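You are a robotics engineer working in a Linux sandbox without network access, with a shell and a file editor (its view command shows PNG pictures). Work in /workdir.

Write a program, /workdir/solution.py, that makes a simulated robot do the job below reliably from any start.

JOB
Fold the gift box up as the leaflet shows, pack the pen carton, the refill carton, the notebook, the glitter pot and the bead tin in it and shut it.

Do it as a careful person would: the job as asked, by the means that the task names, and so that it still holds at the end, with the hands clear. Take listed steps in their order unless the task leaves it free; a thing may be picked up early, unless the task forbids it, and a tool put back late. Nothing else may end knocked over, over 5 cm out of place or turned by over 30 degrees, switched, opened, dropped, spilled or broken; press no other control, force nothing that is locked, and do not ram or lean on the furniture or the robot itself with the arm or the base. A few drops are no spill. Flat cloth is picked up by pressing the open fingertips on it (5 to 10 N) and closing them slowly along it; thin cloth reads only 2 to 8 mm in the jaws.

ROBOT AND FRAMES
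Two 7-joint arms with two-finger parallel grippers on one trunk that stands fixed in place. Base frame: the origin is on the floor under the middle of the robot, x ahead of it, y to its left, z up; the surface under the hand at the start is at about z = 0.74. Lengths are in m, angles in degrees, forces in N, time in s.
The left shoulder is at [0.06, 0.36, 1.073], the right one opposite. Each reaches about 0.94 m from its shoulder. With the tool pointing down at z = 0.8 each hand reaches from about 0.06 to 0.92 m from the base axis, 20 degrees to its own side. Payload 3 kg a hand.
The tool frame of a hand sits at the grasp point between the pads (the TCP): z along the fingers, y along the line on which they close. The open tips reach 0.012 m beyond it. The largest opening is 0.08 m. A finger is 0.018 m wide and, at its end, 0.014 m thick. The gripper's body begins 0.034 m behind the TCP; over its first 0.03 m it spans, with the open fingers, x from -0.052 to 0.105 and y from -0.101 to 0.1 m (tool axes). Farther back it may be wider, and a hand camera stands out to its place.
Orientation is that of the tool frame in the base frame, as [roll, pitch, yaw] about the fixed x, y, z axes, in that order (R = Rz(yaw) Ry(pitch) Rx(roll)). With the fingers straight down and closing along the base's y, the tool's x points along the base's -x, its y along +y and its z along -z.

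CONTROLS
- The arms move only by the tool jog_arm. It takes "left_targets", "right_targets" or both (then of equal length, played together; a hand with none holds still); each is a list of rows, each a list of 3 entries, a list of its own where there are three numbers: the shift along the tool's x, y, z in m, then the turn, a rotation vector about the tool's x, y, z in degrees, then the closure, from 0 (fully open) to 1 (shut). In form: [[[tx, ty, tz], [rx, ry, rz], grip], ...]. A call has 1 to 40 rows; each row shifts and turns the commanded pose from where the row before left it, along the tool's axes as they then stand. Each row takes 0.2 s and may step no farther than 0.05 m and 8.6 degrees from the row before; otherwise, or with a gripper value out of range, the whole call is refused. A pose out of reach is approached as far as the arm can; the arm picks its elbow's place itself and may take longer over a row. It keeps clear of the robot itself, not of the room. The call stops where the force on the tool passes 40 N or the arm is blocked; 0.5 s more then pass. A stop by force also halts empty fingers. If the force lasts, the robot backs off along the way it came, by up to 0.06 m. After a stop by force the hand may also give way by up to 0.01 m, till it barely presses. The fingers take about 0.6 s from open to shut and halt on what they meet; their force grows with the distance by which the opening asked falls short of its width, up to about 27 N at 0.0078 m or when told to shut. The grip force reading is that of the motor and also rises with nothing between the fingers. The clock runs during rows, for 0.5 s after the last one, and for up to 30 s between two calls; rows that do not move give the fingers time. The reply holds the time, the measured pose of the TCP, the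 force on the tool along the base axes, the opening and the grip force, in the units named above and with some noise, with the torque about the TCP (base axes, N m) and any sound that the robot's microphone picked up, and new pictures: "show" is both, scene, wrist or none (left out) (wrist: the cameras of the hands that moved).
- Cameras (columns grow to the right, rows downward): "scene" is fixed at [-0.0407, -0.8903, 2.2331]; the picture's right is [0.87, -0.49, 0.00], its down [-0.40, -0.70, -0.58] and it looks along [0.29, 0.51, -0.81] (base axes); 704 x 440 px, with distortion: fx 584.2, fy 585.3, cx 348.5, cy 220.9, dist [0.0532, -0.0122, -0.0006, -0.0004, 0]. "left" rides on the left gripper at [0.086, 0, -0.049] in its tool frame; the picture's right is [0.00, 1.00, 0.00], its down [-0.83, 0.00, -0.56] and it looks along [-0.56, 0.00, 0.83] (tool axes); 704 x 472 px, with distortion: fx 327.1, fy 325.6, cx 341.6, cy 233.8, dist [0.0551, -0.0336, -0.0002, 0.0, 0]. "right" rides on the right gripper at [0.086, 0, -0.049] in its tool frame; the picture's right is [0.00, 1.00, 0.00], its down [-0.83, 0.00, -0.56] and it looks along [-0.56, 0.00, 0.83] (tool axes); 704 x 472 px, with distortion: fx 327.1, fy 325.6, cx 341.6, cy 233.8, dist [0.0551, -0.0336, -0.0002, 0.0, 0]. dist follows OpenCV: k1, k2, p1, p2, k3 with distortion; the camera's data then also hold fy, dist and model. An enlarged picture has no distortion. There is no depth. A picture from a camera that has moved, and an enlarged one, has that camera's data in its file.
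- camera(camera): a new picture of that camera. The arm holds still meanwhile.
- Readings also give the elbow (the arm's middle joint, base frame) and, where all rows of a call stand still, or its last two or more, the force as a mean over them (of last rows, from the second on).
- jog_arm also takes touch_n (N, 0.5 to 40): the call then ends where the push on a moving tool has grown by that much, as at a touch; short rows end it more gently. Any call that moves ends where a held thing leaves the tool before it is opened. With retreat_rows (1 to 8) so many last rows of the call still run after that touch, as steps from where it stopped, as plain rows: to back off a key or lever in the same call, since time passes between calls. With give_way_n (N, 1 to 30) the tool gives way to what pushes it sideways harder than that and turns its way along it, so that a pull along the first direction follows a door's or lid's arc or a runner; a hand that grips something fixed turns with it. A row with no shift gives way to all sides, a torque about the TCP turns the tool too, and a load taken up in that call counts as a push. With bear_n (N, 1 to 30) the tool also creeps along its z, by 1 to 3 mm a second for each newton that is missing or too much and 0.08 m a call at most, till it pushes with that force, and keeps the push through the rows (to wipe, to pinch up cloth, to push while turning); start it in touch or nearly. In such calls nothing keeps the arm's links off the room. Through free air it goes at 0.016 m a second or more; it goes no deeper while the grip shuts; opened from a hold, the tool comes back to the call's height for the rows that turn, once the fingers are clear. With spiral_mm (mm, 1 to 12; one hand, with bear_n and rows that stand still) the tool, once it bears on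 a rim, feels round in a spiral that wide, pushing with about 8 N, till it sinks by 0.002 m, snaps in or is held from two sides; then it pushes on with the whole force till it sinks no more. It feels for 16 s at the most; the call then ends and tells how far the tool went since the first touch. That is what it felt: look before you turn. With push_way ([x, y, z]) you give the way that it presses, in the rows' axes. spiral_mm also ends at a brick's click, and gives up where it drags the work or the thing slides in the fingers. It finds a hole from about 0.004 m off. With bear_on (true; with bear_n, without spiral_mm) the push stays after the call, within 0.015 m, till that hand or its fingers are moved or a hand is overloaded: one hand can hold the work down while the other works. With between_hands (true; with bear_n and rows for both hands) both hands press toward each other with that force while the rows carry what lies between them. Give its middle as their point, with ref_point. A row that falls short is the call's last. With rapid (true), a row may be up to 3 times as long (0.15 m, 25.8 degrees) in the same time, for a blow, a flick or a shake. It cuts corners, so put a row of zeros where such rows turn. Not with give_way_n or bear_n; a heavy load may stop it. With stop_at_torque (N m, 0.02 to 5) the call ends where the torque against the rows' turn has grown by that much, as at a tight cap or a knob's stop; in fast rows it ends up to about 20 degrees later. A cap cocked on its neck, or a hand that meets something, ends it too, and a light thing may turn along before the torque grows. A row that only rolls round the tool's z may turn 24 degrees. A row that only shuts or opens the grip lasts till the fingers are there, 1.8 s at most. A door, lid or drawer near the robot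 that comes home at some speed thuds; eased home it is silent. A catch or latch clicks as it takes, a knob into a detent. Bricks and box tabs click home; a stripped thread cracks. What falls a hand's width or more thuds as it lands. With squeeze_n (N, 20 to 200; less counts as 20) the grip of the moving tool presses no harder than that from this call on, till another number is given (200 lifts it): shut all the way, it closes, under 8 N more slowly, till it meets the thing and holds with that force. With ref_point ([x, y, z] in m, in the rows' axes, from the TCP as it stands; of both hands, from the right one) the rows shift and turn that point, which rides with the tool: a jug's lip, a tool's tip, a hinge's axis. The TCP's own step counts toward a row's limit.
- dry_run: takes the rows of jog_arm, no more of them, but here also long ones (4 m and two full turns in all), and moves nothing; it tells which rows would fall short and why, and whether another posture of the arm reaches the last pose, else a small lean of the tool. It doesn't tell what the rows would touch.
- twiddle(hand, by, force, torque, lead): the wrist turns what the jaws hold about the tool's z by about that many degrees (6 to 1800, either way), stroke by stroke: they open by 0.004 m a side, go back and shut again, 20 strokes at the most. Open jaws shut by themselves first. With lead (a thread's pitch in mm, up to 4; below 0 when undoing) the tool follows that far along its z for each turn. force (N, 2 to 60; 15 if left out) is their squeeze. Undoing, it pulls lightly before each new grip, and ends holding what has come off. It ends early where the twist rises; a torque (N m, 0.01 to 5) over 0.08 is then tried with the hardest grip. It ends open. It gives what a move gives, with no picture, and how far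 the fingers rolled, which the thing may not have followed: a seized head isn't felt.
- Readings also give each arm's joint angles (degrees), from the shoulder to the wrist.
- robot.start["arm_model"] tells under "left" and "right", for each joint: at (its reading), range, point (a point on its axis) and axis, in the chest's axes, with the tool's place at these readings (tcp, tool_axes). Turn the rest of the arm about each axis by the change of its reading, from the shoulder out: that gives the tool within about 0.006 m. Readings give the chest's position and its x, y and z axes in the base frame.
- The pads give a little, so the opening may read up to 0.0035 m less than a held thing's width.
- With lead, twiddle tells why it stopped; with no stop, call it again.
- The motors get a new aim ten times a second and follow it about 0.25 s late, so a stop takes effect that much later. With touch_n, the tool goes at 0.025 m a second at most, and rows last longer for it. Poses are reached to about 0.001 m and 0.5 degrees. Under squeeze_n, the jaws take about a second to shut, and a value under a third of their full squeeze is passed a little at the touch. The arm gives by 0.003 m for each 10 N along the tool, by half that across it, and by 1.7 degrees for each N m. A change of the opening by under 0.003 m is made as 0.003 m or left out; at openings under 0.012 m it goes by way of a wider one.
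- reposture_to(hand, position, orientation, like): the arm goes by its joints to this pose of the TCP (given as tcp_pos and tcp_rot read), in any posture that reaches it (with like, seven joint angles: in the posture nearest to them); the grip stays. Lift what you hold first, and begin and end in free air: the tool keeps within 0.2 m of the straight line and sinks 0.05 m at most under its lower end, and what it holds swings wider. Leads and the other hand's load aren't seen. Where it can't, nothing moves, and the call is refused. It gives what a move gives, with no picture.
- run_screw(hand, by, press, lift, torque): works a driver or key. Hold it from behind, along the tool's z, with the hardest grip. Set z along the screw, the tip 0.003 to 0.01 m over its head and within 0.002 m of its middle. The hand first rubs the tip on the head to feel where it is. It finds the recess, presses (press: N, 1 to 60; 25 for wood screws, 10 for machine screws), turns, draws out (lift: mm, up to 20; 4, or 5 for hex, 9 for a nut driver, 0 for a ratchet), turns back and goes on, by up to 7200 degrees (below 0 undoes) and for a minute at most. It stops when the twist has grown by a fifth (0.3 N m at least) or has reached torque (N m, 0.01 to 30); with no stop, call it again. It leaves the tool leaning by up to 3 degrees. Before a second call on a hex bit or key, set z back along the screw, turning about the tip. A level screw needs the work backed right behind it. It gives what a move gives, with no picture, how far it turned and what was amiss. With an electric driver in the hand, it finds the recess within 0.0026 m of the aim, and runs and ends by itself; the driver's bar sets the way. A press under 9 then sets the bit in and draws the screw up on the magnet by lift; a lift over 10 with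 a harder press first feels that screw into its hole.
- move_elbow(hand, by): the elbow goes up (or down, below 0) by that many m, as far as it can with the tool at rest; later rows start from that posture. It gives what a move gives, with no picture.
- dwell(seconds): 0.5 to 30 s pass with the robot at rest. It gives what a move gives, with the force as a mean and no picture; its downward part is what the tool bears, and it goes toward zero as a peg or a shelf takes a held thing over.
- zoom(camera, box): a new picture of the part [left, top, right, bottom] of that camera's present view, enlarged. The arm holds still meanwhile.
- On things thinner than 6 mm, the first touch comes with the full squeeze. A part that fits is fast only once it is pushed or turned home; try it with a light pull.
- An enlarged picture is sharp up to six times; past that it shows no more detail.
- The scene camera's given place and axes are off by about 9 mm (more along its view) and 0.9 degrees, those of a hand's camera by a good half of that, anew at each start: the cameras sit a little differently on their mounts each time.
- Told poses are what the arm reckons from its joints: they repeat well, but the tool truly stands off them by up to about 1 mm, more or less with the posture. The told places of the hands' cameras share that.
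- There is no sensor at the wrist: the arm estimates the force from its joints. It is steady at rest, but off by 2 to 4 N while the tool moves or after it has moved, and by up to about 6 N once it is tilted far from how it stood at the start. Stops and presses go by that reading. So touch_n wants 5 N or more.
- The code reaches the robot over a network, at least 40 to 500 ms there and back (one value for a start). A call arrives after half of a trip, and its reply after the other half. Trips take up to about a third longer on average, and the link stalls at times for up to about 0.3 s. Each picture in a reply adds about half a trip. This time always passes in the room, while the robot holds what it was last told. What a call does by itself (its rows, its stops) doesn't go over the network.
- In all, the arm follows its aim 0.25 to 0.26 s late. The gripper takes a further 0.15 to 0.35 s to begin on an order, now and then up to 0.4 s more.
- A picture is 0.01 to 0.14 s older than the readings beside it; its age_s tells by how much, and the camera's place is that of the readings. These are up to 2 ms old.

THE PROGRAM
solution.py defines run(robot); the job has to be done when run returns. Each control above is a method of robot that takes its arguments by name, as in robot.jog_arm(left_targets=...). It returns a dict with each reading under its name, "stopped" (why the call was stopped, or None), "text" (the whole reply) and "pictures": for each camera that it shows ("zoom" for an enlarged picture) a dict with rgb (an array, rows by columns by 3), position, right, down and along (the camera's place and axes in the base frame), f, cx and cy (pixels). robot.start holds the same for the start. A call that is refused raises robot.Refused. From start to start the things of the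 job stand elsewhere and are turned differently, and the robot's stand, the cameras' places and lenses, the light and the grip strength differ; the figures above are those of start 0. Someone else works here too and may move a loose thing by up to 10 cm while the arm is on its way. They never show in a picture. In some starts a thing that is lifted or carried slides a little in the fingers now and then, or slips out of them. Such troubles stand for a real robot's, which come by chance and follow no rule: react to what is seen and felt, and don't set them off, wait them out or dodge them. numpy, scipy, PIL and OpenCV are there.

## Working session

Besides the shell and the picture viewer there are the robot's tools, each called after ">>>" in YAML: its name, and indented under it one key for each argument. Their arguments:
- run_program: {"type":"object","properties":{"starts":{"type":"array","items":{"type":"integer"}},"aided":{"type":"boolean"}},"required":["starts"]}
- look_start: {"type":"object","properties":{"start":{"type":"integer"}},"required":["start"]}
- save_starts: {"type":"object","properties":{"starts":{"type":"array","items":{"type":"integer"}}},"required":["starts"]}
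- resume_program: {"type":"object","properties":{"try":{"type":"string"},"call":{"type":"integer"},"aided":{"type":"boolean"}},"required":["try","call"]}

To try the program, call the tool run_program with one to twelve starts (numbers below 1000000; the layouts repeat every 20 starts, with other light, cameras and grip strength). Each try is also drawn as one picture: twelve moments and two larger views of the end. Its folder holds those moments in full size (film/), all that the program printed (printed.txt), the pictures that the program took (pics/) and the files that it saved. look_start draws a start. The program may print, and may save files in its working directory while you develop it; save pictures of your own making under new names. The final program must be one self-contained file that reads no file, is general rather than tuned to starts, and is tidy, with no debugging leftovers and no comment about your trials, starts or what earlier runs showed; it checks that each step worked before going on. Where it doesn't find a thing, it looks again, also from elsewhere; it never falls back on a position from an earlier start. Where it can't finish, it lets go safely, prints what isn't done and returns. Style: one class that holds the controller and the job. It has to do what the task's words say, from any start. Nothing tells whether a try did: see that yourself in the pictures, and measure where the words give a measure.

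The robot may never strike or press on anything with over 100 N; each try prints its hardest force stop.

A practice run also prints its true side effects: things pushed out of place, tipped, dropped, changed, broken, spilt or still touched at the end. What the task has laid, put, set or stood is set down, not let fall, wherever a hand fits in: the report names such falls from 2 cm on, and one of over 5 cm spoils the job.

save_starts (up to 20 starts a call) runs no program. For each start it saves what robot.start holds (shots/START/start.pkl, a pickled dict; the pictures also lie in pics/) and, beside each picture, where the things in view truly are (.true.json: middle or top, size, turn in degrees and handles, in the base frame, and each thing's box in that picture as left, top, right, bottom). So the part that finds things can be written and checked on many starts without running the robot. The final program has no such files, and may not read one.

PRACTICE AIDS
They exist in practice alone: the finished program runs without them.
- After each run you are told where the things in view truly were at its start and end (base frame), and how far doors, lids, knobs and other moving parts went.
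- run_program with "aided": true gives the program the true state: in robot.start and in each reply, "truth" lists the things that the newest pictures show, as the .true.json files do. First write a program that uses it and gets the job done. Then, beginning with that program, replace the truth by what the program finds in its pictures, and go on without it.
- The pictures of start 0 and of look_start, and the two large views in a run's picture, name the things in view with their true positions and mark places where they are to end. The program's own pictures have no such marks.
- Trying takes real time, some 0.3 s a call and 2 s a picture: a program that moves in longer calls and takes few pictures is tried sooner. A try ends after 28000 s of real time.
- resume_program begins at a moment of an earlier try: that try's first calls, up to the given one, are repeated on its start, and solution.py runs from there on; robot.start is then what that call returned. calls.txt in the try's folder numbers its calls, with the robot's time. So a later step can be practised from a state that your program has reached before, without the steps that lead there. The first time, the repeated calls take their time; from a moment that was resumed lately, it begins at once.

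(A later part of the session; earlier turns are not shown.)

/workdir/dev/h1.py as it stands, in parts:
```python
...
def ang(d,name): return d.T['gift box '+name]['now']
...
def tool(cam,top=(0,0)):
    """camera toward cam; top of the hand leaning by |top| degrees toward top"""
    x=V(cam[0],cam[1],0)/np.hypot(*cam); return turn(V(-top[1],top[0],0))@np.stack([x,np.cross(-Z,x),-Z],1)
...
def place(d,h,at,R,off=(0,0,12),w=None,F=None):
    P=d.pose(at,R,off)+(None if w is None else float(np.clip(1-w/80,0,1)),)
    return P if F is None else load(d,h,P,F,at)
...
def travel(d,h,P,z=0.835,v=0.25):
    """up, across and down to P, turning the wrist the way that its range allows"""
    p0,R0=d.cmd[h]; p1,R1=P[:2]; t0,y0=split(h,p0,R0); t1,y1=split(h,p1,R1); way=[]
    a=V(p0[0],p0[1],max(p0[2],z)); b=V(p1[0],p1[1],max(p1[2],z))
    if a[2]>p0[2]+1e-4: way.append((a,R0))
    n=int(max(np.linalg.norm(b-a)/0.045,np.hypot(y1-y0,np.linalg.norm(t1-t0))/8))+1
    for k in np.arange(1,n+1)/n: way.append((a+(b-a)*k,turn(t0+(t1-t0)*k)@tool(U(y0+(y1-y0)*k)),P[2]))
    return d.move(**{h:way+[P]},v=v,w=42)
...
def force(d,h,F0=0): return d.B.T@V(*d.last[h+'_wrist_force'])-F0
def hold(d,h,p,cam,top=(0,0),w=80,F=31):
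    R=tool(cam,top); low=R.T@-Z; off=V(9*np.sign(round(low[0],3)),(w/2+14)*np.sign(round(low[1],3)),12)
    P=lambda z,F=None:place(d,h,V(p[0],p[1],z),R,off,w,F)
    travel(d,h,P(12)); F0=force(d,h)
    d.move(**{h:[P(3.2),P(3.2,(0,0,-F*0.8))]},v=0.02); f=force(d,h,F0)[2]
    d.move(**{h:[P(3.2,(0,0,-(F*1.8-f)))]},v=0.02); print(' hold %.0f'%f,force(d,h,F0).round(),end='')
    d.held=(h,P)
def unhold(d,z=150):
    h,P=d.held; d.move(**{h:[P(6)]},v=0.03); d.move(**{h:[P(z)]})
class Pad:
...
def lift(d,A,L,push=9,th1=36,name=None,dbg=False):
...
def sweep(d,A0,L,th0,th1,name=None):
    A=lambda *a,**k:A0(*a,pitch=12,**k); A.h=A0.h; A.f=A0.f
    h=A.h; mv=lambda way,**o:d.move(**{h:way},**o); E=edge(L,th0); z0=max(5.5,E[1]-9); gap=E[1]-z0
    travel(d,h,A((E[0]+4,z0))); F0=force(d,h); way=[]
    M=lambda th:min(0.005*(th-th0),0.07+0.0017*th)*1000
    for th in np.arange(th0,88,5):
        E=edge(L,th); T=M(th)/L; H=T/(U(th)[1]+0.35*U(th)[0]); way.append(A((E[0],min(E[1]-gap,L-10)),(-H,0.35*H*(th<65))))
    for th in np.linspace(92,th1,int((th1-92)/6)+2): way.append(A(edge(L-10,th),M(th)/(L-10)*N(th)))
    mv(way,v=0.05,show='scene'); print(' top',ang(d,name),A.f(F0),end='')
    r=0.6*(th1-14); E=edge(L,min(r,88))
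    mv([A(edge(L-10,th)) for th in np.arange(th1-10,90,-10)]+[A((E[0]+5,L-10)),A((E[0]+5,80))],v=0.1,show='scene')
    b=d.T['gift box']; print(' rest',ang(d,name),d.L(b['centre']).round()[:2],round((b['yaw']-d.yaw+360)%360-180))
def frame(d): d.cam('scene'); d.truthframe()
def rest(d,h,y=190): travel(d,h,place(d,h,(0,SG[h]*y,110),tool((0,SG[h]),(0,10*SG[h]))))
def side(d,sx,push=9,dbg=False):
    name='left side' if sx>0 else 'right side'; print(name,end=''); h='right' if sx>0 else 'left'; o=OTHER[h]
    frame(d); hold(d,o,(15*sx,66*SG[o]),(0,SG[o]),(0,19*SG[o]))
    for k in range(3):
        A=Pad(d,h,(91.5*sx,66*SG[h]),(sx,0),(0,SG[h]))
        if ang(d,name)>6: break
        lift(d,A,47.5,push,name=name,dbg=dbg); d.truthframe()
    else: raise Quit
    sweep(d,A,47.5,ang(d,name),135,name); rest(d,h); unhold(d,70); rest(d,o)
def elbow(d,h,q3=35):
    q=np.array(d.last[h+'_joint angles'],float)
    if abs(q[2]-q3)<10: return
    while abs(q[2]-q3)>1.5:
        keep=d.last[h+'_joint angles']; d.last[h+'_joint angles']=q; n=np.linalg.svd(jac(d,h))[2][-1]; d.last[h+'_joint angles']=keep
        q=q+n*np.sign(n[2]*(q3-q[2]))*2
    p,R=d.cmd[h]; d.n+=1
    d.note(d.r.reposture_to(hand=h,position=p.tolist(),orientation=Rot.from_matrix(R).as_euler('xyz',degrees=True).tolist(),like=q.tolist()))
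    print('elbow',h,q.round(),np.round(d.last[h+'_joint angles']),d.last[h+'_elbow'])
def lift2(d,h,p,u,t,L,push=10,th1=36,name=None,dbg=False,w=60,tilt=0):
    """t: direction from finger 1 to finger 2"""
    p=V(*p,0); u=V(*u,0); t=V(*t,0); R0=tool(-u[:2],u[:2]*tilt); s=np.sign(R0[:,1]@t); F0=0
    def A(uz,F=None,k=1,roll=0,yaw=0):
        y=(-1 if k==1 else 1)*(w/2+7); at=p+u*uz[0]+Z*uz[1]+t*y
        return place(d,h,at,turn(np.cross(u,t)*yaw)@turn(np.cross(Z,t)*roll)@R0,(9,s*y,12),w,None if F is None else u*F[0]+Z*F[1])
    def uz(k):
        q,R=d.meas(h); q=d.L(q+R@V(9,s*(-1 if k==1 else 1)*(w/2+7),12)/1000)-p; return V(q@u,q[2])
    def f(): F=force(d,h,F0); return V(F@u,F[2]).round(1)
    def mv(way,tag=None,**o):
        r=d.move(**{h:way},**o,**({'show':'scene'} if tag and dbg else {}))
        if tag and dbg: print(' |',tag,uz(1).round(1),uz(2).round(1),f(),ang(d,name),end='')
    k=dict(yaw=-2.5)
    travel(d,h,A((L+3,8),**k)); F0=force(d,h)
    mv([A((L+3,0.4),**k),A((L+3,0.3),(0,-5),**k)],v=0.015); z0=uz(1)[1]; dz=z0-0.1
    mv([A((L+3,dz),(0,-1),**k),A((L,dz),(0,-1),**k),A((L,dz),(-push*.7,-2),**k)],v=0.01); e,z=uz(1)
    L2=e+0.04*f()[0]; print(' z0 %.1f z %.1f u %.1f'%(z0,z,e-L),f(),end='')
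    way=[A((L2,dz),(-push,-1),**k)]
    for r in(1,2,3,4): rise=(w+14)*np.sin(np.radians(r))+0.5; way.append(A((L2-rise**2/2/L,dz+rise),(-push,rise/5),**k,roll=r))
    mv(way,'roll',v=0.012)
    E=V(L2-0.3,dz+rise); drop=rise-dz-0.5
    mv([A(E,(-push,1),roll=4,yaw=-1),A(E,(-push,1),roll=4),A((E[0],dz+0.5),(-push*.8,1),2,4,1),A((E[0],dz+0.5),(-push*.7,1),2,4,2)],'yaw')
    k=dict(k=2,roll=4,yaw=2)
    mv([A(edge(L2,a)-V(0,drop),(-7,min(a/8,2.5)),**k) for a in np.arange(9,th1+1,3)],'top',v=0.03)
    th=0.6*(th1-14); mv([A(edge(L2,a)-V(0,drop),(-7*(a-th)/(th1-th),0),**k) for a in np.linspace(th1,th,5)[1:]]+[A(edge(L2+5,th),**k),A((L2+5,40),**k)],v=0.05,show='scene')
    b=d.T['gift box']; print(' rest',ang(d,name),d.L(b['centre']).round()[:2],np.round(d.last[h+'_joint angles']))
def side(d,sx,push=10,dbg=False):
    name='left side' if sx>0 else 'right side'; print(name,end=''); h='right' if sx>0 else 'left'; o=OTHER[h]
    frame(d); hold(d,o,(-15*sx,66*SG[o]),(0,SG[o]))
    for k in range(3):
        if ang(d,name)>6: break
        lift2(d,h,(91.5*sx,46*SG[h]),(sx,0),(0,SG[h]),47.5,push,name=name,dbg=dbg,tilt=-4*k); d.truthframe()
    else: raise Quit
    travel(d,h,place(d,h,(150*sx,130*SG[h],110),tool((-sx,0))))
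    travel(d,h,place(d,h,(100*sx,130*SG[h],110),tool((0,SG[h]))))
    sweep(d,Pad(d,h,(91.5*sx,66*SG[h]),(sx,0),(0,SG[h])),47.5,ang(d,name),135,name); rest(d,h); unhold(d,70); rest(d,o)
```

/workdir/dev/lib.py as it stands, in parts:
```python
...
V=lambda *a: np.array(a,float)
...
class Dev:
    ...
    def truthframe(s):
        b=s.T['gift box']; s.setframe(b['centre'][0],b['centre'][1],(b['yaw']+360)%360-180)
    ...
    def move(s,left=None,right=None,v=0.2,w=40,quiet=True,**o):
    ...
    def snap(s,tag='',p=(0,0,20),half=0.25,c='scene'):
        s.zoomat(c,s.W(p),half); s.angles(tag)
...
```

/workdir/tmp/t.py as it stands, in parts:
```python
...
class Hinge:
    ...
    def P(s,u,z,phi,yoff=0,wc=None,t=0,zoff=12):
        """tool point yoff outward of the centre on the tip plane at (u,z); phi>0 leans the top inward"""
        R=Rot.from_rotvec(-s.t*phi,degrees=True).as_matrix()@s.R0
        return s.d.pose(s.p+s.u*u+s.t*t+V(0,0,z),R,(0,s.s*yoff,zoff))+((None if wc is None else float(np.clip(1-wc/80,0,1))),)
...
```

>>> run_program:
  starts: [10,4]
  aided: true

```text
start 10: the program ran to its end; ended at 20 s after 10 calls; force stops 0; side effects: gift box is still touched; picture: runs/046_start10/film.png
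truly, at the start (base frame, m): gift box middle [0.576, -0.201, 0.741], turned 178.0 degrees; pen carton middle [0.607, 0.142, 0.768], turned -171.0 degrees; gift box inside top [0.576, -0.203, 0.743], turned 178.0 degrees; refill carton middle [0.606, 0.2, 0.766], turned -168.0 degrees; notebook middle [0.625, 0.298, 0.766], turned -165.0 degrees; glitter pot middle [0.539, 0.256, 0.767], turned -169.0 degrees; bead tin middle [0.524, 0.329, 0.767], turned -169.0 degrees; gift box left side middle [0.692, -0.205, 0.741], turned to 0.0 degrees (shut 90.0, open 0.0); gift box left front ear middle [0.696, -0.083, 0.741], turned to -0.0 degrees (shut 90.0, open 0.0); gift box front wall middle [0.581, -0.08, 0.741], turned to -0.0 degrees (shut 90.0, open 0.0); gift box wall top middle [0.582, -0.053, 0.741], turned to -0.0 degrees (shut 90.0, open 0.0); gift box inner wall middle [0.582, -0.026, 0.741], turned to 0.0 degrees (shut 90.0, open 0.0); gift box leaflet middle [0.902, -0.201, 0.873], turned -90.0 degrees; gift box left back ear middle [0.688, -0.325, 0.741], turned to 0.0 degrees (shut 90.0, open 0.0); gift box back wall middle [0.572, -0.322, 0.741], turned to -0.0 degrees (shut 90.0, open 0.0); order board middle [0.587, 0.245, 0.749], turned -169.0 degrees
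truly, at the end (base frame, m): gift box middle [0.576, -0.201, 0.741], turned 178.0 degrees; pen carton middle [0.607, 0.142, 0.768], turned -171.0 degrees; gift box inside top [0.576, -0.203, 0.743], turned 178.0 degrees; refill carton middle [0.606, 0.2, 0.766], turned -168.0 degrees; notebook middle [0.625, 0.298, 0.766], turned -165.0 degrees; glitter pot middle [0.539, 0.256, 0.767], turned -169.0 degrees; bead tin middle [0.524, 0.329, 0.767], turned -169.0 degrees; gift box back wall middle [0.572, -0.322, 0.741], turned to 0.1 degrees (shut 90.0, open 0.0); gift box left back ear middle [0.688, -0.325, 0.741], turned to 0.1 degrees (shut 90.0, open 0.0); gift box left side middle [0.692, -0.205, 0.741], turned to 0.1 degrees (shut 90.0, open 0.0); gift box right side middle [0.461, -0.197, 0.741], turned to 0.1 degrees (shut 90.0, open 0.0); gift box right back ear middle [0.457, -0.317, 0.741], turned to 0.1 degrees (shut 90.0, open 0.0); gift box front wall middle [0.581, -0.08, 0.742], turned to 0.0 degrees (shut 90.0, open 0.0); gift box wall top middle [0.582, -0.053, 0.742], turned to -0.0 degrees (shut 90.0, open 0.0); gift box inner wall middle [0.582, -0.026, 0.742], turned to -0.0 degrees (shut 90.0, open 0.0); gift box lid middle [0.568, -0.437, 0.742], turned to -0.1 degrees (shut 90.0, open 0.0)
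truly, parts that move: gift box left side turns from 90 (shut) to 0 (open) degrees: 0 at the start, 0 to 0.1 on the way, 0.1 at the end; gift box left front ear turns from 90 (shut) to 0 (open) degrees: -0 at the start, -0 to -0 on the way, -0 at the end; gift box front wall turns from 90 (shut) to 0 (open) degrees: -0 at the start, -0 to -0 on the way, 0 at the end; gift box wall top turns from 90 (shut) to 0 (open) degrees: -0 at the start, -0 to -0 on the way, -0 at the end; gift box inner wall turns from 90 (shut) to 0 (open) degrees: 0 at the start, 0 to 0 on the way, -0 at the end; gift box left back ear turns from 90 (shut) to 0 (open) degrees: 0 at the start, 0 to 0.1 on the way, 0.1 at the end; gift box back wall turns from 90 (shut) to 0 (open) degrees: -0 at the start, -0 to 0.1 on the way, 0.1 at the end; gift box lid turns from 90 (shut) to 0 (open) degrees: 0 at the start, -0.1 to 0 on the way, -0.1 at the end
elbow right [-40.  18.  34. 135.   1.  31. -96.] [-40.  17.  33. 135.   1.  31. -97.] [0.2122, -0.427, 1.3539]
elbow left [  2.  35.  34. 111. -17.  35. -49.] [  2.  35.  33. 111. -17.  35. -49.] [0.2959, 0.3069, 1.2919]
right side hold 24 [ 1.  0. 31.]['left hand out of reach, approached as far as the arm can: row 9 (row 9: the arm would meet the other arm; short by 0.017 m and 7.0 degrees)', "left joints allow a turn about the tool's z of: [0.0, -120.0]"] call 10 left off by 0.109 q [9.4, 38.7, 39.8, 111.3, -34.0, 39.8, -81.9]

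start 4: the program ran to its end; ended at 18 s after 10 calls; force stops 0; side effects: gift box is still touched; picture: runs/046_start4/film.png
truly, at the start (base frame, m): gift box middle [0.477, -0.219, 0.741], turned -160.0 degrees; pen carton middle [0.563, 0.202, 0.768], turned -63.0 degrees; gift box inside top [0.477, -0.22, 0.743], turned -160.0 degrees; refill carton middle [0.509, 0.184, 0.766], turned -61.0 degrees; notebook middle [0.409, 0.172, 0.766], turned -57.0 degrees; glitter pot middle [0.476, 0.103, 0.767], turned -61.0 degrees; bead tin middle [0.41, 0.066, 0.767], turned -61.0 degrees; order board middle [0.471, 0.152, 0.749], turned -61.0 degrees; gift box left side middle [0.585, -0.179, 0.741], turned to 0.0 degrees (shut 90.0, open 0.0); gift box leaflet middle [0.813, -0.054, 0.873], turned -103.0 degrees; gift box left back ear middle [0.627, -0.291, 0.741], turned to 0.0 degrees (shut 90.0, open 0.0); gift box left front ear middle [0.543, -0.064, 0.741], turned to -0.0 degrees (shut 90.0, open 0.0); gift box back wall middle [0.519, -0.332, 0.741], turned to -0.0 degrees (shut 90.0, open 0.0); gift box front wall middle [0.435, -0.105, 0.741], turned to -0.0 degrees (shut 90.0, open 0.0); gift box wall top middle [0.425, -0.08, 0.741], turned to -0.0 degrees (shut 90.0, open 0.0); gift box inner wall middle [0.416, -0.054, 0.741], turned to 0.0 degrees (shut 90.0, open 0.0)
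truly, at the end (base frame, m): gift box middle [0.477, -0.219, 0.741], turned -160.0 degrees; pen carton middle [0.563, 0.202, 0.768], turned -63.0 degrees; gift box inside top [0.478, -0.22, 0.743], turned -160.0 degrees; refill carton middle [0.509, 0.184, 0.766], turned -61.0 degrees; notebook middle [0.409, 0.172, 0.766], turned -57.0 degrees; glitter pot middle [0.476, 0.103, 0.767], turned -61.0 degrees; gift box back wall middle [0.519, -0.332, 0.741], turned to 0.1 degrees (shut 90.0, open 0.0); gift box left back ear middle [0.627, -0.291, 0.742], turned to 0.1 degrees (shut 90.0, open 0.0); gift box left side middle [0.585, -0.178, 0.742], turned to 0.1 degrees (shut 90.0, open 0.0); gift box front wall middle [0.435, -0.105, 0.742], turned to -0.0 degrees (shut 90.0, open 0.0); gift box right back ear middle [0.41, -0.371, 0.741], turned to 0.1 degrees (shut 90.0, open 0.0); gift box wall top middle [0.426, -0.08, 0.742], turned to -0.0 degrees (shut 90.0, open 0.0); gift box right side middle [0.368, -0.259, 0.742], turned to 0.1 degrees (shut 90.0, open 0.0); gift box inner wall middle [0.416, -0.054, 0.742], turned to -0.0 degrees (shut 90.0, open 0.0); gift box lid middle [0.559, -0.44, 0.742], turned to -0.1 degrees (shut 90.0, open 0.0); gift box left lid wing middle [0.659, -0.407, 0.742], turned to 0.0 degrees (shut 90.0, open 0.0)
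truly, parts that move: gift box left side turns from 90 (shut) to 0 (open) degrees: 0 at the start, 0 to 0.1 on the way, 0.1 at the end; gift box left back ear turns from 90 (shut) to 0 (open) degrees: 0 at the start, 0 to 0.1 on the way, 0.1 at the end; gift box left front ear turns from 90 (shut) to 0 (open) degrees: -0 at the start, -0 to -0 on the way, -0 at the end; gift box back wall turns from 90 (shut) to 0 (open) degrees: -0 at the start, -0 to 0.1 on the way, 0.1 at the end; gift box front wall turns from 90 (shut) to 0 (open) degrees: -0 at the start, -0 to -0 on the way, -0 at the end; gift box wall top turns from 90 (shut) to 0 (open) degrees: -0 at the start, -0 to -0 on the way, -0 at the end; gift box inner wall turns from 90 (shut) to 0 (open) degrees: 0 at the start, 0 to 0 on the way, -0 at the end; gift box lid turns from 90 (shut) to 0 (open) degrees: 0 at the start, -0.1 to 0 on the way, -0.1 at the end
elbow right [ -41.   15.   34.  138.    2.   35. -119.] [ -40.   15.   33.  137.    2.   35. -119.] [0.2009, -0.421, 1.3609]
elbow left [ 11.  19.  34. 137. -18.  19. -10.] [ 12.  19.  33. 137. -18.  19. -10.] [0.2141, 0.2812, 1.35]
right side hold 23 [ 1. -2. 31.]['left hand out of reach, approached as far as the arm can: row 7 (row 7: the arm would meet the other arm; short by 0.003 m and 1.0 degrees)', "left joints allow a turn about the tool's z of: [0.0, -100.0]"] call 10 left off by 0.126 q [21.0, 31.7, 37.7, 120.5, -33.0, 33.8, -38.3]
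```

```bash
cd /workdir; python - <<'EOF'
s=open('dev/h1.py').read()
s=s.replace("    k=dict(yaw=-2.5)\n    travel(d,h,A((L+3,8),**k)); F0=force(d,h)","    k=dict(yaw=-2.5); P=A((L+3,8),**k)\n    if np.linalg.norm(P[0]-d.cmd[h][0])>0.07: travel(d,h,(P[0]+d.B@t*0.12+0.05*Z,)+P[1:],z=0.81)\n    travel(d,h,P,z=0.765); F0=force(d,h)")
s=s.replace("""    travel(d,h,place(d,h,(150*sx,130*SG[h],110),tool((-sx,0))))
    travel(d,h,place(d,h,(100*sx,130*SG[h],110),tool((0,SG[h]))))""","""    travel(d,h,place(d,h,(150*sx,170*SG[h],40),tool((-sx,0))),z=0.78)
    travel(d,h,place(d,h,(100*sx,170*SG[h],40),tool((0,SG[h]),(0,12*SG[h]))),z=0.78)""")
s=s.replace("travel(d,h,A((E[0]+4,z0)));","travel(d,h,A((E[0]+4,z0)),z=0.78);")
s=s.replace("    print('elbow'","    0 and print('elbow'")
open('dev/h1.py','w').write(s)
EOF
cat dev/h1.py - <<'EOF' | sh dev/mk.sh
def main(robot):
    d=Dev(robot); frame(d); rest(d,'right'); rest(d,'left'); elbow(d,'right'); elbow(d,'left')
    for sx in(-1,1): side(d,sx,dbg=True)
EOF
```

```text
(no output)
```

>>> run_program:
  starts: [10,4]
  aided: true

```text
start 10: the program ran to its end; ended at 71 s after 31 calls; force stops 1, the hardest at 40 N; side effects: gift box is still touched; picture: runs/047_start10/film.png
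truly, at the start (base frame, m): gift box middle [0.576, -0.201, 0.741], turned 178.0 degrees; pen carton middle [0.607, 0.142, 0.768], turned -171.0 degrees; gift box inside top [0.576, -0.203, 0.743], turned 178.0 degrees; refill carton middle [0.606, 0.2, 0.766], turned -168.0 degrees; notebook middle [0.625, 0.298, 0.766], turned -165.0 degrees; glitter pot middle [0.539, 0.256, 0.767], turned -169.0 degrees; bead tin middle [0.524, 0.329, 0.767], turned -169.0 degrees; gift box left side middle [0.692, -0.205, 0.741], turned to 0.0 degrees (shut 90.0, open 0.0); gift box left front ear middle [0.696, -0.083, 0.741], turned to -0.0 degrees (shut 90.0, open 0.0); gift box front wall middle [0.581, -0.08, 0.741], turned to -0.0 degrees (shut 90.0, open 0.0); gift box wall top middle [0.582, -0.053, 0.741], turned to -0.0 degrees (shut 90.0, open 0.0); gift box inner wall middle [0.582, -0.026, 0.741], turned to 0.0 degrees (shut 90.0, open 0.0); gift box leaflet middle [0.902, -0.201, 0.873], turned -90.0 degrees; gift box left back ear middle [0.688, -0.325, 0.741], turned to 0.0 degrees (shut 90.0, open 0.0); gift box back wall middle [0.572, -0.322, 0.741], turned to -0.0 degrees (shut 90.0, open 0.0); order board middle [0.587, 0.245, 0.749], turned -169.0 degrees
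truly, at the end (base frame, m): gift box middle [0.577, -0.201, 0.741], turned 178.0 degrees; pen carton middle [0.607, 0.142, 0.768], turned -171.0 degrees; gift box inside top [0.577, -0.203, 0.743], turned 178.0 degrees; refill carton middle [0.606, 0.2, 0.766], turned -168.0 degrees; notebook middle [0.625, 0.298, 0.766], turned -165.0 degrees; glitter pot middle [0.539, 0.256, 0.767], turned -169.0 degrees; bead tin middle [0.524, 0.329, 0.767], turned -169.0 degrees; gift box back wall middle [0.573, -0.322, 0.741], turned to 0.0 degrees (shut 90.0, open 0.0); gift box right side middle [0.462, -0.197, 0.742], turned to 0.1 degrees (shut 90.0, open 0.0); gift box left back ear middle [0.688, -0.325, 0.742], turned to 0.1 degrees (shut 90.0, open 0.0); gift box left side middle [0.693, -0.205, 0.742], turned to 0.1 degrees (shut 90.0, open 0.0); gift box right back ear middle [0.458, -0.317, 0.742], turned to 0.1 degrees (shut 90.0, open 0.0); gift box lid middle [0.569, -0.437, 0.741], turned to -0.0 degrees (shut 90.0, open 0.0); gift box front wall middle [0.581, -0.08, 0.742], turned to 0.1 degrees (shut 90.0, open 0.0); gift box left lid wing middle [0.675, -0.444, 0.741], turned to 0.0 degrees (shut 90.0, open 0.0); gift box wall top middle [0.582, -0.053, 0.742], turned to 0.0 degrees (shut 90.0, open 0.0)
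truly, parts that move: gift box left side turns from 90 (shut) to 0 (open) degrees: 0 at the start, 0 to 0.1 on the way, 0.1 at the end; gift box left front ear turns from 90 (shut) to 0 (open) degrees: -0 at the start, -0 to -0 on the way, -0 at the end; gift box front wall turns from 90 (shut) to 0 (open) degrees: -0 at the start, -0 to 0.1 on the way, 0.1 at the end; gift box wall top turns from 90 (shut) to 0 (open) degrees: -0 at the start, -0 to -0 on the way, 0 at the end; gift box inner wall turns from 90 (shut) to 0 (open) degrees: 0 at the start, 0 to 0 on the way, 0 at the end; gift box left back ear turns from 90 (shut) to 0 (open) degrees: 0 at the start, 0 to 0.1 on the way, 0.1 at the end; gift box back wall turns from 90 (shut) to 0 (open) degrees: -0 at the start, -0 to 0.1 on the way, 0 at the end; gift box lid turns from 90 (shut) to 0 (open) degrees: 0 at the start, -0.1 to 0 on the way, -0 at the end
right side hold 25 [ 2.  1. 29.] z0 10.0 z 19.5 u 1.8 [ 1.  -0.3] | roll [49.3 19.6] [52.2 19.9] [ 1.  -0.4] 0.1 | yaw [54.4 19.1] [50.5 19.7] [0.5 0.1] 0.1 | top [54.1 21.9] [50.4 22.5] [0.3 0.4] 0.1 rest 0.1 [0. 0.] [  15.   47.   40.  111.  -45.   40. -102.]
  call 18 stopped in row 2 (left hand):  at 40 N 
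 z0 0.0 z 0.1 u 2.1 [3.1 0.9] | roll [49.3  6. ] [53.   2.2] [-0.9 -2.4] 0.1 | yaw [53.3  6.4] [50.1  2.4] [-1.6 -2.7] 0.1 | top [49.1 23.3] [46.  19.3] [-2.  -2.7] 0.1 rest 0.1 [1. 0.] [  2.  61.  56. 106. -60.  51. -97.]
 z0 0.1 z 0.1 u 7.9 [ 6.8 10.8] | roll [57.7  5.2] [60.5  0.5] [-1.9  4.6] 0.1 | yaw [64.1  5.1] [60.4  0.5] [2.4 4.9] 0.1 | top [57.8 25.7] [53.8 20.5] [ 1.3 -0.1] 0.1 rest 0.1 [0. 0.] [ -3.  67.  62. 106. -64.  55. -97.]

start 4: the program ran to its end; ended at 20 s after 11 calls; force stops 0; side effects: gift box is still touched; picture: runs/047_start4/film.png
truly, at the start (base frame, m): gift box middle [0.477, -0.219, 0.741], turned -160.0 degrees; pen carton middle [0.563, 0.202, 0.768], turned -63.0 degrees; gift box inside top [0.477, -0.22, 0.743], turned -160.0 degrees; refill carton middle [0.509, 0.184, 0.766], turned -61.0 degrees; notebook middle [0.409, 0.172, 0.766], turned -57.0 degrees; glitter pot middle [0.476, 0.103, 0.767], turned -61.0 degrees; bead tin middle [0.41, 0.066, 0.767], turned -61.0 degrees; order board middle [0.471, 0.152, 0.749], turned -61.0 degrees; gift box left side middle [0.585, -0.179, 0.741], turned to 0.0 degrees (shut 90.0, open 0.0); gift box leaflet middle [0.813, -0.054, 0.873], turned -103.0 degrees; gift box left back ear middle [0.627, -0.291, 0.741], turned to 0.0 degrees (shut 90.0, open 0.0); gift box left front ear middle [0.543, -0.064, 0.741], turned to -0.0 degrees (shut 90.0, open 0.0); gift box back wall middle [0.519, -0.332, 0.741], turned to -0.0 degrees (shut 90.0, open 0.0); gift box front wall middle [0.435, -0.105, 0.741], turned to -0.0 degrees (shut 90.0, open 0.0); gift box wall top middle [0.425, -0.08, 0.741], turned to -0.0 degrees (shut 90.0, open 0.0);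 gift box inner wall middle [0.416, -0.054, 0.741], turned to 0.0 degrees (shut 90.0, open 0.0)
truly, at the end (base frame, m): gift box middle [0.477, -0.219, 0.741], turned -160.0 degrees; pen carton middle [0.563, 0.202, 0.768], turned -63.0 degrees; gift box inside top [0.477, -0.22, 0.743], turned -160.0 degrees; refill carton middle [0.509, 0.184, 0.766], turned -61.0 degrees; notebook middle [0.409, 0.172, 0.766], turned -57.0 degrees; glitter pot middle [0.476, 0.103, 0.767], turned -61.0 degrees; gift box back wall middle [0.519, -0.332, 0.741], turned to 0.1 degrees (shut 90.0, open 0.0); gift box left back ear middle [0.627, -0.291, 0.742], turned to 0.1 degrees (shut 90.0, open 0.0); gift box left side middle [0.585, -0.179, 0.741], turned to 0.1 degrees (shut 90.0, open 0.0); gift box right side middle [0.368, -0.259, 0.742], turned to 0.1 degrees (shut 90.0, open 0.0); gift box front wall middle [0.435, -0.105, 0.742], turned to -0.0 degrees (shut 90.0, open 0.0); gift box wall top middle [0.425, -0.08, 0.742], turned to -0.0 degrees (shut 90.0, open 0.0); gift box lid middle [0.559, -0.44, 0.742], turned to -0.1 degrees (shut 90.0, open 0.0); gift box inner wall middle [0.416, -0.054, 0.742], turned to -0.0 degrees (shut 90.0, open 0.0); gift box left lid wing middle [0.659, -0.407, 0.742], turned to 0.0 degrees (shut 90.0, open 0.0); gift box left front ear middle [0.543, -0.064, 0.742], turned to -0.0 degrees (shut 90.0, open 0.0)
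truly, parts that move: gift box left side turns from 90 (shut) to 0 (open) degrees: 0 at the start, 0 to 0.1 on the way, 0.1 at the end; gift box left back ear turns from 90 (shut) to 0 (open) degrees: 0 at the start, 0 to 0.1 on the way, 0.1 at the end; gift box left front ear turns from 90 (shut) to 0 (open) degrees: -0 at the start, -0 to -0 on the way, -0 at the end; gift box back wall turns from 90 (shut) to 0 (open) degrees: -0 at the start, -0 to 0.1 on the way, 0.1 at the end; gift box front wall turns from 90 (shut) to 0 (open) degrees: -0 at the start, -0 to -0 on the way, -0 at the end; gift box wall top turns from 90 (shut) to 0 (open) degrees: -0 at the start, -0 to -0 on the way, -0 at the end; gift box inner wall turns from 90 (shut) to 0 (open) degrees: 0 at the start, 0 to 0 on the way, -0 at the end; gift box lid turns from 90 (shut) to 0 (open) degrees: 0 at the start, -0.1 to 0 on the way, -0.1 at the end
right side hold 23 [-1.  0. 31.]['left hand out of reach, approached as far as the arm can: row 2 (row 2: the arm would meet the other arm; short by 0.023 m and 0.0 degrees)', "left joints allow a turn about the tool's z of: [160.0, 0.0]"] call 11 left off by 0.068 q [26.4, 41.7, 38.5, 116.5, -43.7, 37.0, -62.9]
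```

```bash
cd /workdir; python - <<'EOF'
s=open('dev/h1.py').read()
s=s[:s.index('def side')]
s=s.replace("A0(*a,pitch=12,**k)","A0(*a,pitch=16,**k)").replace("z0=max(5.5,E[1]-9)","z0=max(6.2,E[1]-9)")
s+='''def side(d,sx,push=10,dbg=False):
    name='left side' if sx>0 else 'right side'; print(name,end=''); h='right' if sx>0 else 'left'; o=OTHER[h]
    frame(d); hold(d,o,(12*sx,68*SG[o]),(0,SG[o]),(0,19*SG[o]))
    for k in range(5):
        A=Pad(d,h,(91.5*sx,66*SG[h]),(sx,0),(0,SG[h]))
        if ang(d,name)>6: break
        lift(d,A,47.5,push,name=name,dbg=dbg); d.truthframe()
    else: raise Quit
    d.move(**{h:[A((55,40),pitch=16)]})
    unhold(d,12); hold(d,o,(-12*sx,66*SG[o]),(0,SG[o]),z=0.765)
    sweep(d,A,47.5,ang(d,name),135,name); rest(d,h); unhold(d,70); rest(d,o)
def ear(d,h,sx,sy,psi1=160):
    nm=('left ' if sx>0 else 'right ')+('front' if sy>0 else 'back')+' ear'
    sg=np.radians(ang(d,'left side' if sx>0 else 'right side')+4); er=V(sx*np.cos(sg),0,np.sin(sg)); n=V(-sx*np.sin(sg),0,np.cos(sg)); Y=V(0,sy,0)
    h0=V(91.5*sx,93.3*sy,1.45); zt=22; R=tool((0,sy),(0,12*sy)); pts=[]
    for psi in np.radians(np.r_[-22,np.arange(0,psi1,12),psi1]):
        e=np.cos(psi)*Y+np.sin(psi)*n; m=np.sin(psi)*Y-np.cos(psi)*n
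        top=h0+46*er+36*e; mid=h0+25*er+36*e; mh=V(m[0],m[1],0)/np.linalg.norm(m[:2])
        C=[R@V(a*9,b*(14+0.25*(z-zt)),zt-z)+V(0,0,zt) for a in(-1,1) for b in(-1,1) for z in(zt,min(top[2],zt+45))]
        c=V(mid[0],mid[1],0); c+=mh*(1.45-min((c+k-h0)@m for k in C))/(mh@m); pts.append(c+V(0,0,zt))
    P=lambda p,z=0:place(d,h,p+V(0,0,z),R,w=0)
    travel(d,h,P(pts[0])); F0=force(d,h); log=[]
    for a,b in((1,6),(6,10),(10,99)):
        d.move(**{h:[P(p) for p in pts[a:b]]},v=0.08,show='scene'); log.append((ang(d,nm),ang(d,'left side' if sx>0 else 'right side'),force(d,h,F0).round().tolist()))
    d.move(**{h:[P(p) for p in pts[-2:6:-1]]+[P(pts[7],70)]},v=0.12,show='scene')
    print(nm,log,'->',ang(d,nm))
def ears(d):
    for sy,h in((-1,'right'),(1,'left')):
        o=OTHER[h]; frame(d); hold(d,o,(0,70*SG[o]),(0,SG[o]),F=18)
        for sx in(-1,1): ear(d,h,sx,sy)
        rest(d,h); unhold(d,70); rest(d,o)
'''
s=s.replace("def hold(d,h,p,cam,top=(0,0),w=80,F=31):","def hold(d,h,p,cam,top=(0,0),w=80,F=31,z=0.835):").replace("travel(d,h,P(12)); F0","travel(d,h,P(12),z=z); F0")
open('dev/h1.py','w').write(s)
EOF
cat dev/h1.py - <<'EOF' | sh dev/mk.sh
def main(robot):
    d=Dev(robot); frame(d); rest(d,'right'); rest(d,'left')
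    for sx in(-1,1): side(d,sx)
    d.snap('sides'); ears(d); d.snap('ears')
EOF
```

```text
(no output)
```

>>> run_program:
  starts: [8,4]
  aided: true

```text
start 8: the program ran to its end; ended at 169 s after 96 calls; force stops 0; side effects: none; picture: runs/048_start8/film.png
truly, at the start (base frame, m): gift box middle [0.529, -0.111, 0.741], turned 164.0 degrees; pen carton middle [0.477, 0.421, 0.768], turned -24.0 degrees; gift box inside top [0.529, -0.113, 0.743], turned 164.0 degrees; refill carton middle [0.446, 0.372, 0.766], turned -22.0 degrees; notebook middle [0.376, 0.3, 0.766], turned -18.0 degrees; glitter pot middle [0.472, 0.288, 0.767], turned -22.0 degrees; bead tin middle [0.443, 0.219, 0.767], turned -22.0 degrees; order board middle [0.437, 0.324, 0.749], turned -22.0 degrees; gift box front wall middle [0.563, 0.005, 0.741], turned to -0.0 degrees (shut 90.0, open 0.0); gift box wall top middle [0.571, 0.031, 0.741], turned to -0.0 degrees (shut 90.0, open 0.0); gift box inner wall middle [0.579, 0.057, 0.741], turned to 0.0 degrees (shut 90.0, open 0.0); gift box left front ear middle [0.675, -0.026, 0.741], turned to -0.0 degrees (shut 90.0, open 0.0); gift box right front ear middle [0.453, 0.039, 0.741], turned to -0.0 degrees (shut 90.0, open 0.0); gift box leaflet middle [0.829, -0.057, 0.873], turned -102.0 degrees; gift box left side middle [0.64, -0.144, 0.741], turned to 0.0 degrees (shut 90.0, open 0.0); gift box right side middle [0.418, -0.078, 0.741], turned to 0.0 degrees (shut 90.0, open 0.0)
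truly, at the end (base frame, m): gift box middle [0.528, -0.112, 0.741], turned 161.0 degrees; pen carton middle [0.477, 0.421, 0.768], turned -24.0 degrees; gift box inside top [0.527, -0.113, 0.743], turned 161.0 degrees; refill carton middle [0.446, 0.372, 0.766], turned -22.0 degrees; notebook middle [0.376, 0.3, 0.766], turned -18.0 degrees; glitter pot middle [0.472, 0.288, 0.767], turned -22.0 degrees; bead tin middle [0.443, 0.219, 0.767], turned -22.0 degrees; gift box inner wall middle [0.583, 0.054, 0.742], turned to -0.0 degrees (shut 90.0, open 0.0); gift box wall top middle [0.575, 0.029, 0.742], turned to -0.0 degrees (shut 90.0, open 0.0); gift box lid middle [0.452, -0.336, 0.742], turned to -0.1 degrees (shut 90.0, open 0.0); gift box front wall middle [0.566, 0.003, 0.742], turned to 0.0 degrees (shut 90.0, open 0.0); gift box back wall middle [0.489, -0.226, 0.742], turned to 0.1 degrees (shut 90.0, open 0.0); gift box left front ear middle [0.631, -0.044, 0.776], turned to 82.2 degrees (shut 90.0, open 0.0); gift box right front ear middle [0.487, 0.005, 0.775], turned to 81.7 degrees (shut 90.0, open 0.0); gift box right back ear middle [0.423, -0.18, 0.774], turned to 80.7 degrees (shut 90.0, open 0.0); gift box left back ear middle [0.571, -0.229, 0.775], turned to 81.2 degrees (shut 90.0, open 0.0)
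truly, parts that move: gift box front wall turns from 90 (shut) to 0 (open) degrees: -0 at the start, -0 to -0 on the way, 0 at the end; gift box wall top turns from 90 (shut) to 0 (open) degrees: -0 at the start, -0 to -0 on the way, -0 at the end; gift box inner wall turns from 90 (shut) to 0 (open) degrees: 0 at the start, 0 to 0 on the way, -0 at the end; gift box left front ear turns from 90 (shut) to 0 (open) degrees: -0 at the start, -1.9 to 159.1 on the way, 82.2 at the end; gift box right front ear turns from 90 (shut) to 0 (open) degrees: -0 at the start, -3.7 to 157.7 on the way, 81.7 at the end; gift box left side turns from 90 (shut) to 0 (open) degrees: 0 at the start, 0 to 135.7 on the way, 63.4 at the end; gift box right side turns from 90 (shut) to 0 (open) degrees: 0 at the start, 0 to 136.7 on the way, 65.2 at the end; gift box lid turns from 90 (shut) to 0 (open) degrees: 0 at the start, -0.1 to 0 on the way, -0.1 at the end
right side hold 26 [ 4.  3. 30.] z0 0.9 z 0.9 u -0.7 f 4.6 rest 0.1 [ 1. -1.] [  8.  32.  32. 133.  -5.  13. -71.]
 z0 1.1 z 0.9 u -0.0 f 7.0 rest 12.3 [1. 0.] [  1.  35.  37. 132. -18.  15. -62.]
 hold 24 [ 1.  0. 31.] top 136.7 [6.7 4.2] rest 69.6 [0. 0.] 0
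left side hold 25 [ 3.  1. 30.] z0 0.7 z 1.1 u 0.2 f 8.9 rest 11.2 [-1. -0.] [ 24.  31.  -8. 123.  46.  25. -93.]
 hold 30 [ 3. -2. 30.] top 135.7 [6.6 4.4] rest 69.0 [-1. -0.] -1
sides n 59 box [-1. -0.  1.] -1.0 tilt 0 {'left back ear': -1.1, 'right front ear': -0.8, 'left front ear': -1.1, 'right back ear': -0.8}
 hold 18 [ 2.  1. 18.]right back ear [(33.7, 87.5, [-2.0, -3.0, -0.0]), (97.9, 77.2, [-1.0, -4.0, -1.0]), (156.3, 65.3, [0.0, -1.0, 0.0])] -> 80.8
left back ear [(37.1, 85.0, [-1.0, -1.0, 1.0]), (94.6, 78.6, [-0.0, -2.0, -1.0]), (156.4, 64.7, [-1.0, -0.0, -1.0])] -> 81.3
 hold 20 [-1. -1. 20.]right front ear [(32.9, 86.3, [-1.0, 3.0, 1.0]), (92.5, 72.4, [-1.0, 3.0, -0.0]), (157.7, 65.4, [0.0, 2.0, -1.0])] -> 81.7
left front ear [(35.8, 83.5, [0.0, 1.0, -2.0]), (98.8, 80.1, [1.0, 2.0, -2.0]), (159.1, 63.5, [1.0, 1.0, -1.0])] -> 82.2
ears n 96 box [1. 0. 1.] 0.0 tilt 0 {'left front ear': 82.2, 'right front ear': 81.7, 'right back ear': 80.7, 'left back ear': 81.2}

start 4: the program ran to its end; ended at 46 s after 23 calls; force stops 0; side effects: gift box is still touched; picture: runs/048_start4/film.png
truly, at the start (base frame, m): gift box middle [0.477, -0.219, 0.741], turned -160.0 degrees; pen carton middle [0.563, 0.202, 0.768], turned -63.0 degrees; gift box inside top [0.477, -0.22, 0.743], turned -160.0 degrees; refill carton middle [0.509, 0.184, 0.766], turned -61.0 degrees; notebook middle [0.409, 0.172, 0.766], turned -57.0 degrees; glitter pot middle [0.476, 0.103, 0.767], turned -61.0 degrees; bead tin middle [0.41, 0.066, 0.767], turned -61.0 degrees; order board middle [0.471, 0.152, 0.749], turned -61.0 degrees; gift box left side middle [0.585, -0.179, 0.741], turned to 0.0 degrees (shut 90.0, open 0.0); gift box leaflet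 middle [0.813, -0.054, 0.873], turned -103.0 degrees; gift box left back ear middle [0.627, -0.291, 0.741], turned to 0.0 degrees (shut 90.0, open 0.0); gift box left front ear middle [0.543, -0.064, 0.741], turned to -0.0 degrees (shut 90.0, open 0.0); gift box back wall middle [0.519, -0.332, 0.741], turned to -0.0 degrees (shut 90.0, open 0.0); gift box front wall middle [0.435, -0.105, 0.741], turned to -0.0 degrees (shut 90.0, open 0.0); gift box wall top middle [0.425, -0.08, 0.741], turned to -0.0 degrees (shut 90.0, open 0.0); gift box inner wall middle [0.416, -0.054, 0.741], turned to 0.0 degrees (shut 90.0, open 0.0)
truly, at the end (base frame, m): gift box middle [0.478, -0.218, 0.741], turned -160.0 degrees; pen carton middle [0.563, 0.202, 0.768], turned -63.0 degrees; gift box inside top [0.479, -0.219, 0.743], turned -160.0 degrees; refill carton middle [0.509, 0.184, 0.766], turned -61.0 degrees; notebook middle [0.409, 0.172, 0.766], turned -57.0 degrees; glitter pot middle [0.476, 0.103, 0.767], turned -61.0 degrees; gift box back wall middle [0.519, -0.331, 0.741], turned to 0.2 degrees (shut 90.0, open 0.0); gift box right front ear middle [0.343, -0.136, 0.764], turned to -0.9 degrees (shut 90.0, open 0.0); gift box right side middle [0.384, -0.251, 0.764], turned to 69.9 degrees (shut 90.0, open 0.0); gift box front wall middle [0.438, -0.104, 0.742], turned to -0.0 degrees (shut 90.0, open 0.0); gift box left back ear middle [0.627, -0.292, 0.742], turned to 0.1 degrees (shut 90.0, open 0.0); gift box wall top middle [0.428, -0.078, 0.742], turned to -0.0 degrees (shut 90.0, open 0.0); gift box left side middle [0.587, -0.179, 0.742], turned to 0.1 degrees (shut 90.0, open 0.0); gift box inner wall middle [0.419, -0.053, 0.742], turned to -0.0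 degrees (shut 90.0, open 0.0); gift box lid middle [0.557, -0.44, 0.742], turned to -0.2 degrees (shut 90.0, open 0.0); gift box left lid wing middle [0.658, -0.408, 0.742], turned to -0.0 degrees (shut 90.0, open 0.0)
truly, parts that move: gift box left side turns from 90 (shut) to 0 (open) degrees: 0 at the start, 0 to 0.1 on the way, 0.1 at the end; gift box left back ear turns from 90 (shut) to 0 (open) degrees: 0 at the start, 0 to 0.1 on the way, 0.1 at the end; gift box left front ear turns from 90 (shut) to 0 (open) degrees: -0 at the start, -0 to -0 on the way, -0 at the end; gift box back wall turns from 90 (shut) to 0 (open) degrees: -0 at the start, -0 to 0.2 on the way, 0.2 at the end; gift box front wall turns from 90 (shut) to 0 (open) degrees: -0 at the start, -0 to -0 on the way, -0 at the end; gift box wall top turns from 90 (shut) to 0 (open) degrees: -0 at the start, -0 to -0 on the way, -0 at the end; gift box inner wall turns from 90 (shut) to 0 (open) degrees: 0 at the start, 0 to 0 on the way, -0 at the end; gift box lid turns from 90 (shut) to 0 (open) degrees: 0 at the start, -0.2 to 0 on the way, -0.2 at the end
right side hold 23 [ 3. -2. 30.] z0 0.5 z 0.5 u 0.5 f 7.4 rest 13.5 [1. 1.] [ 46.  36.  13. 119. -25.  10.   5.]
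 hold 21 [ 2. -1. 31.] top 136.2 [7.5 5.8]['left hand out of reach, approached as far as the arm can: row 7 (row 7: the arm would meet the other arm; short by 0.007 m and 0.0 degrees)', "left joints allow a turn about the tool's z of: [20.0, -30.0]"] call 23 left off by 0.035 q [40.6, 36.9, 15.4, 118.6, -22.2, 11.0, 3.0]
```

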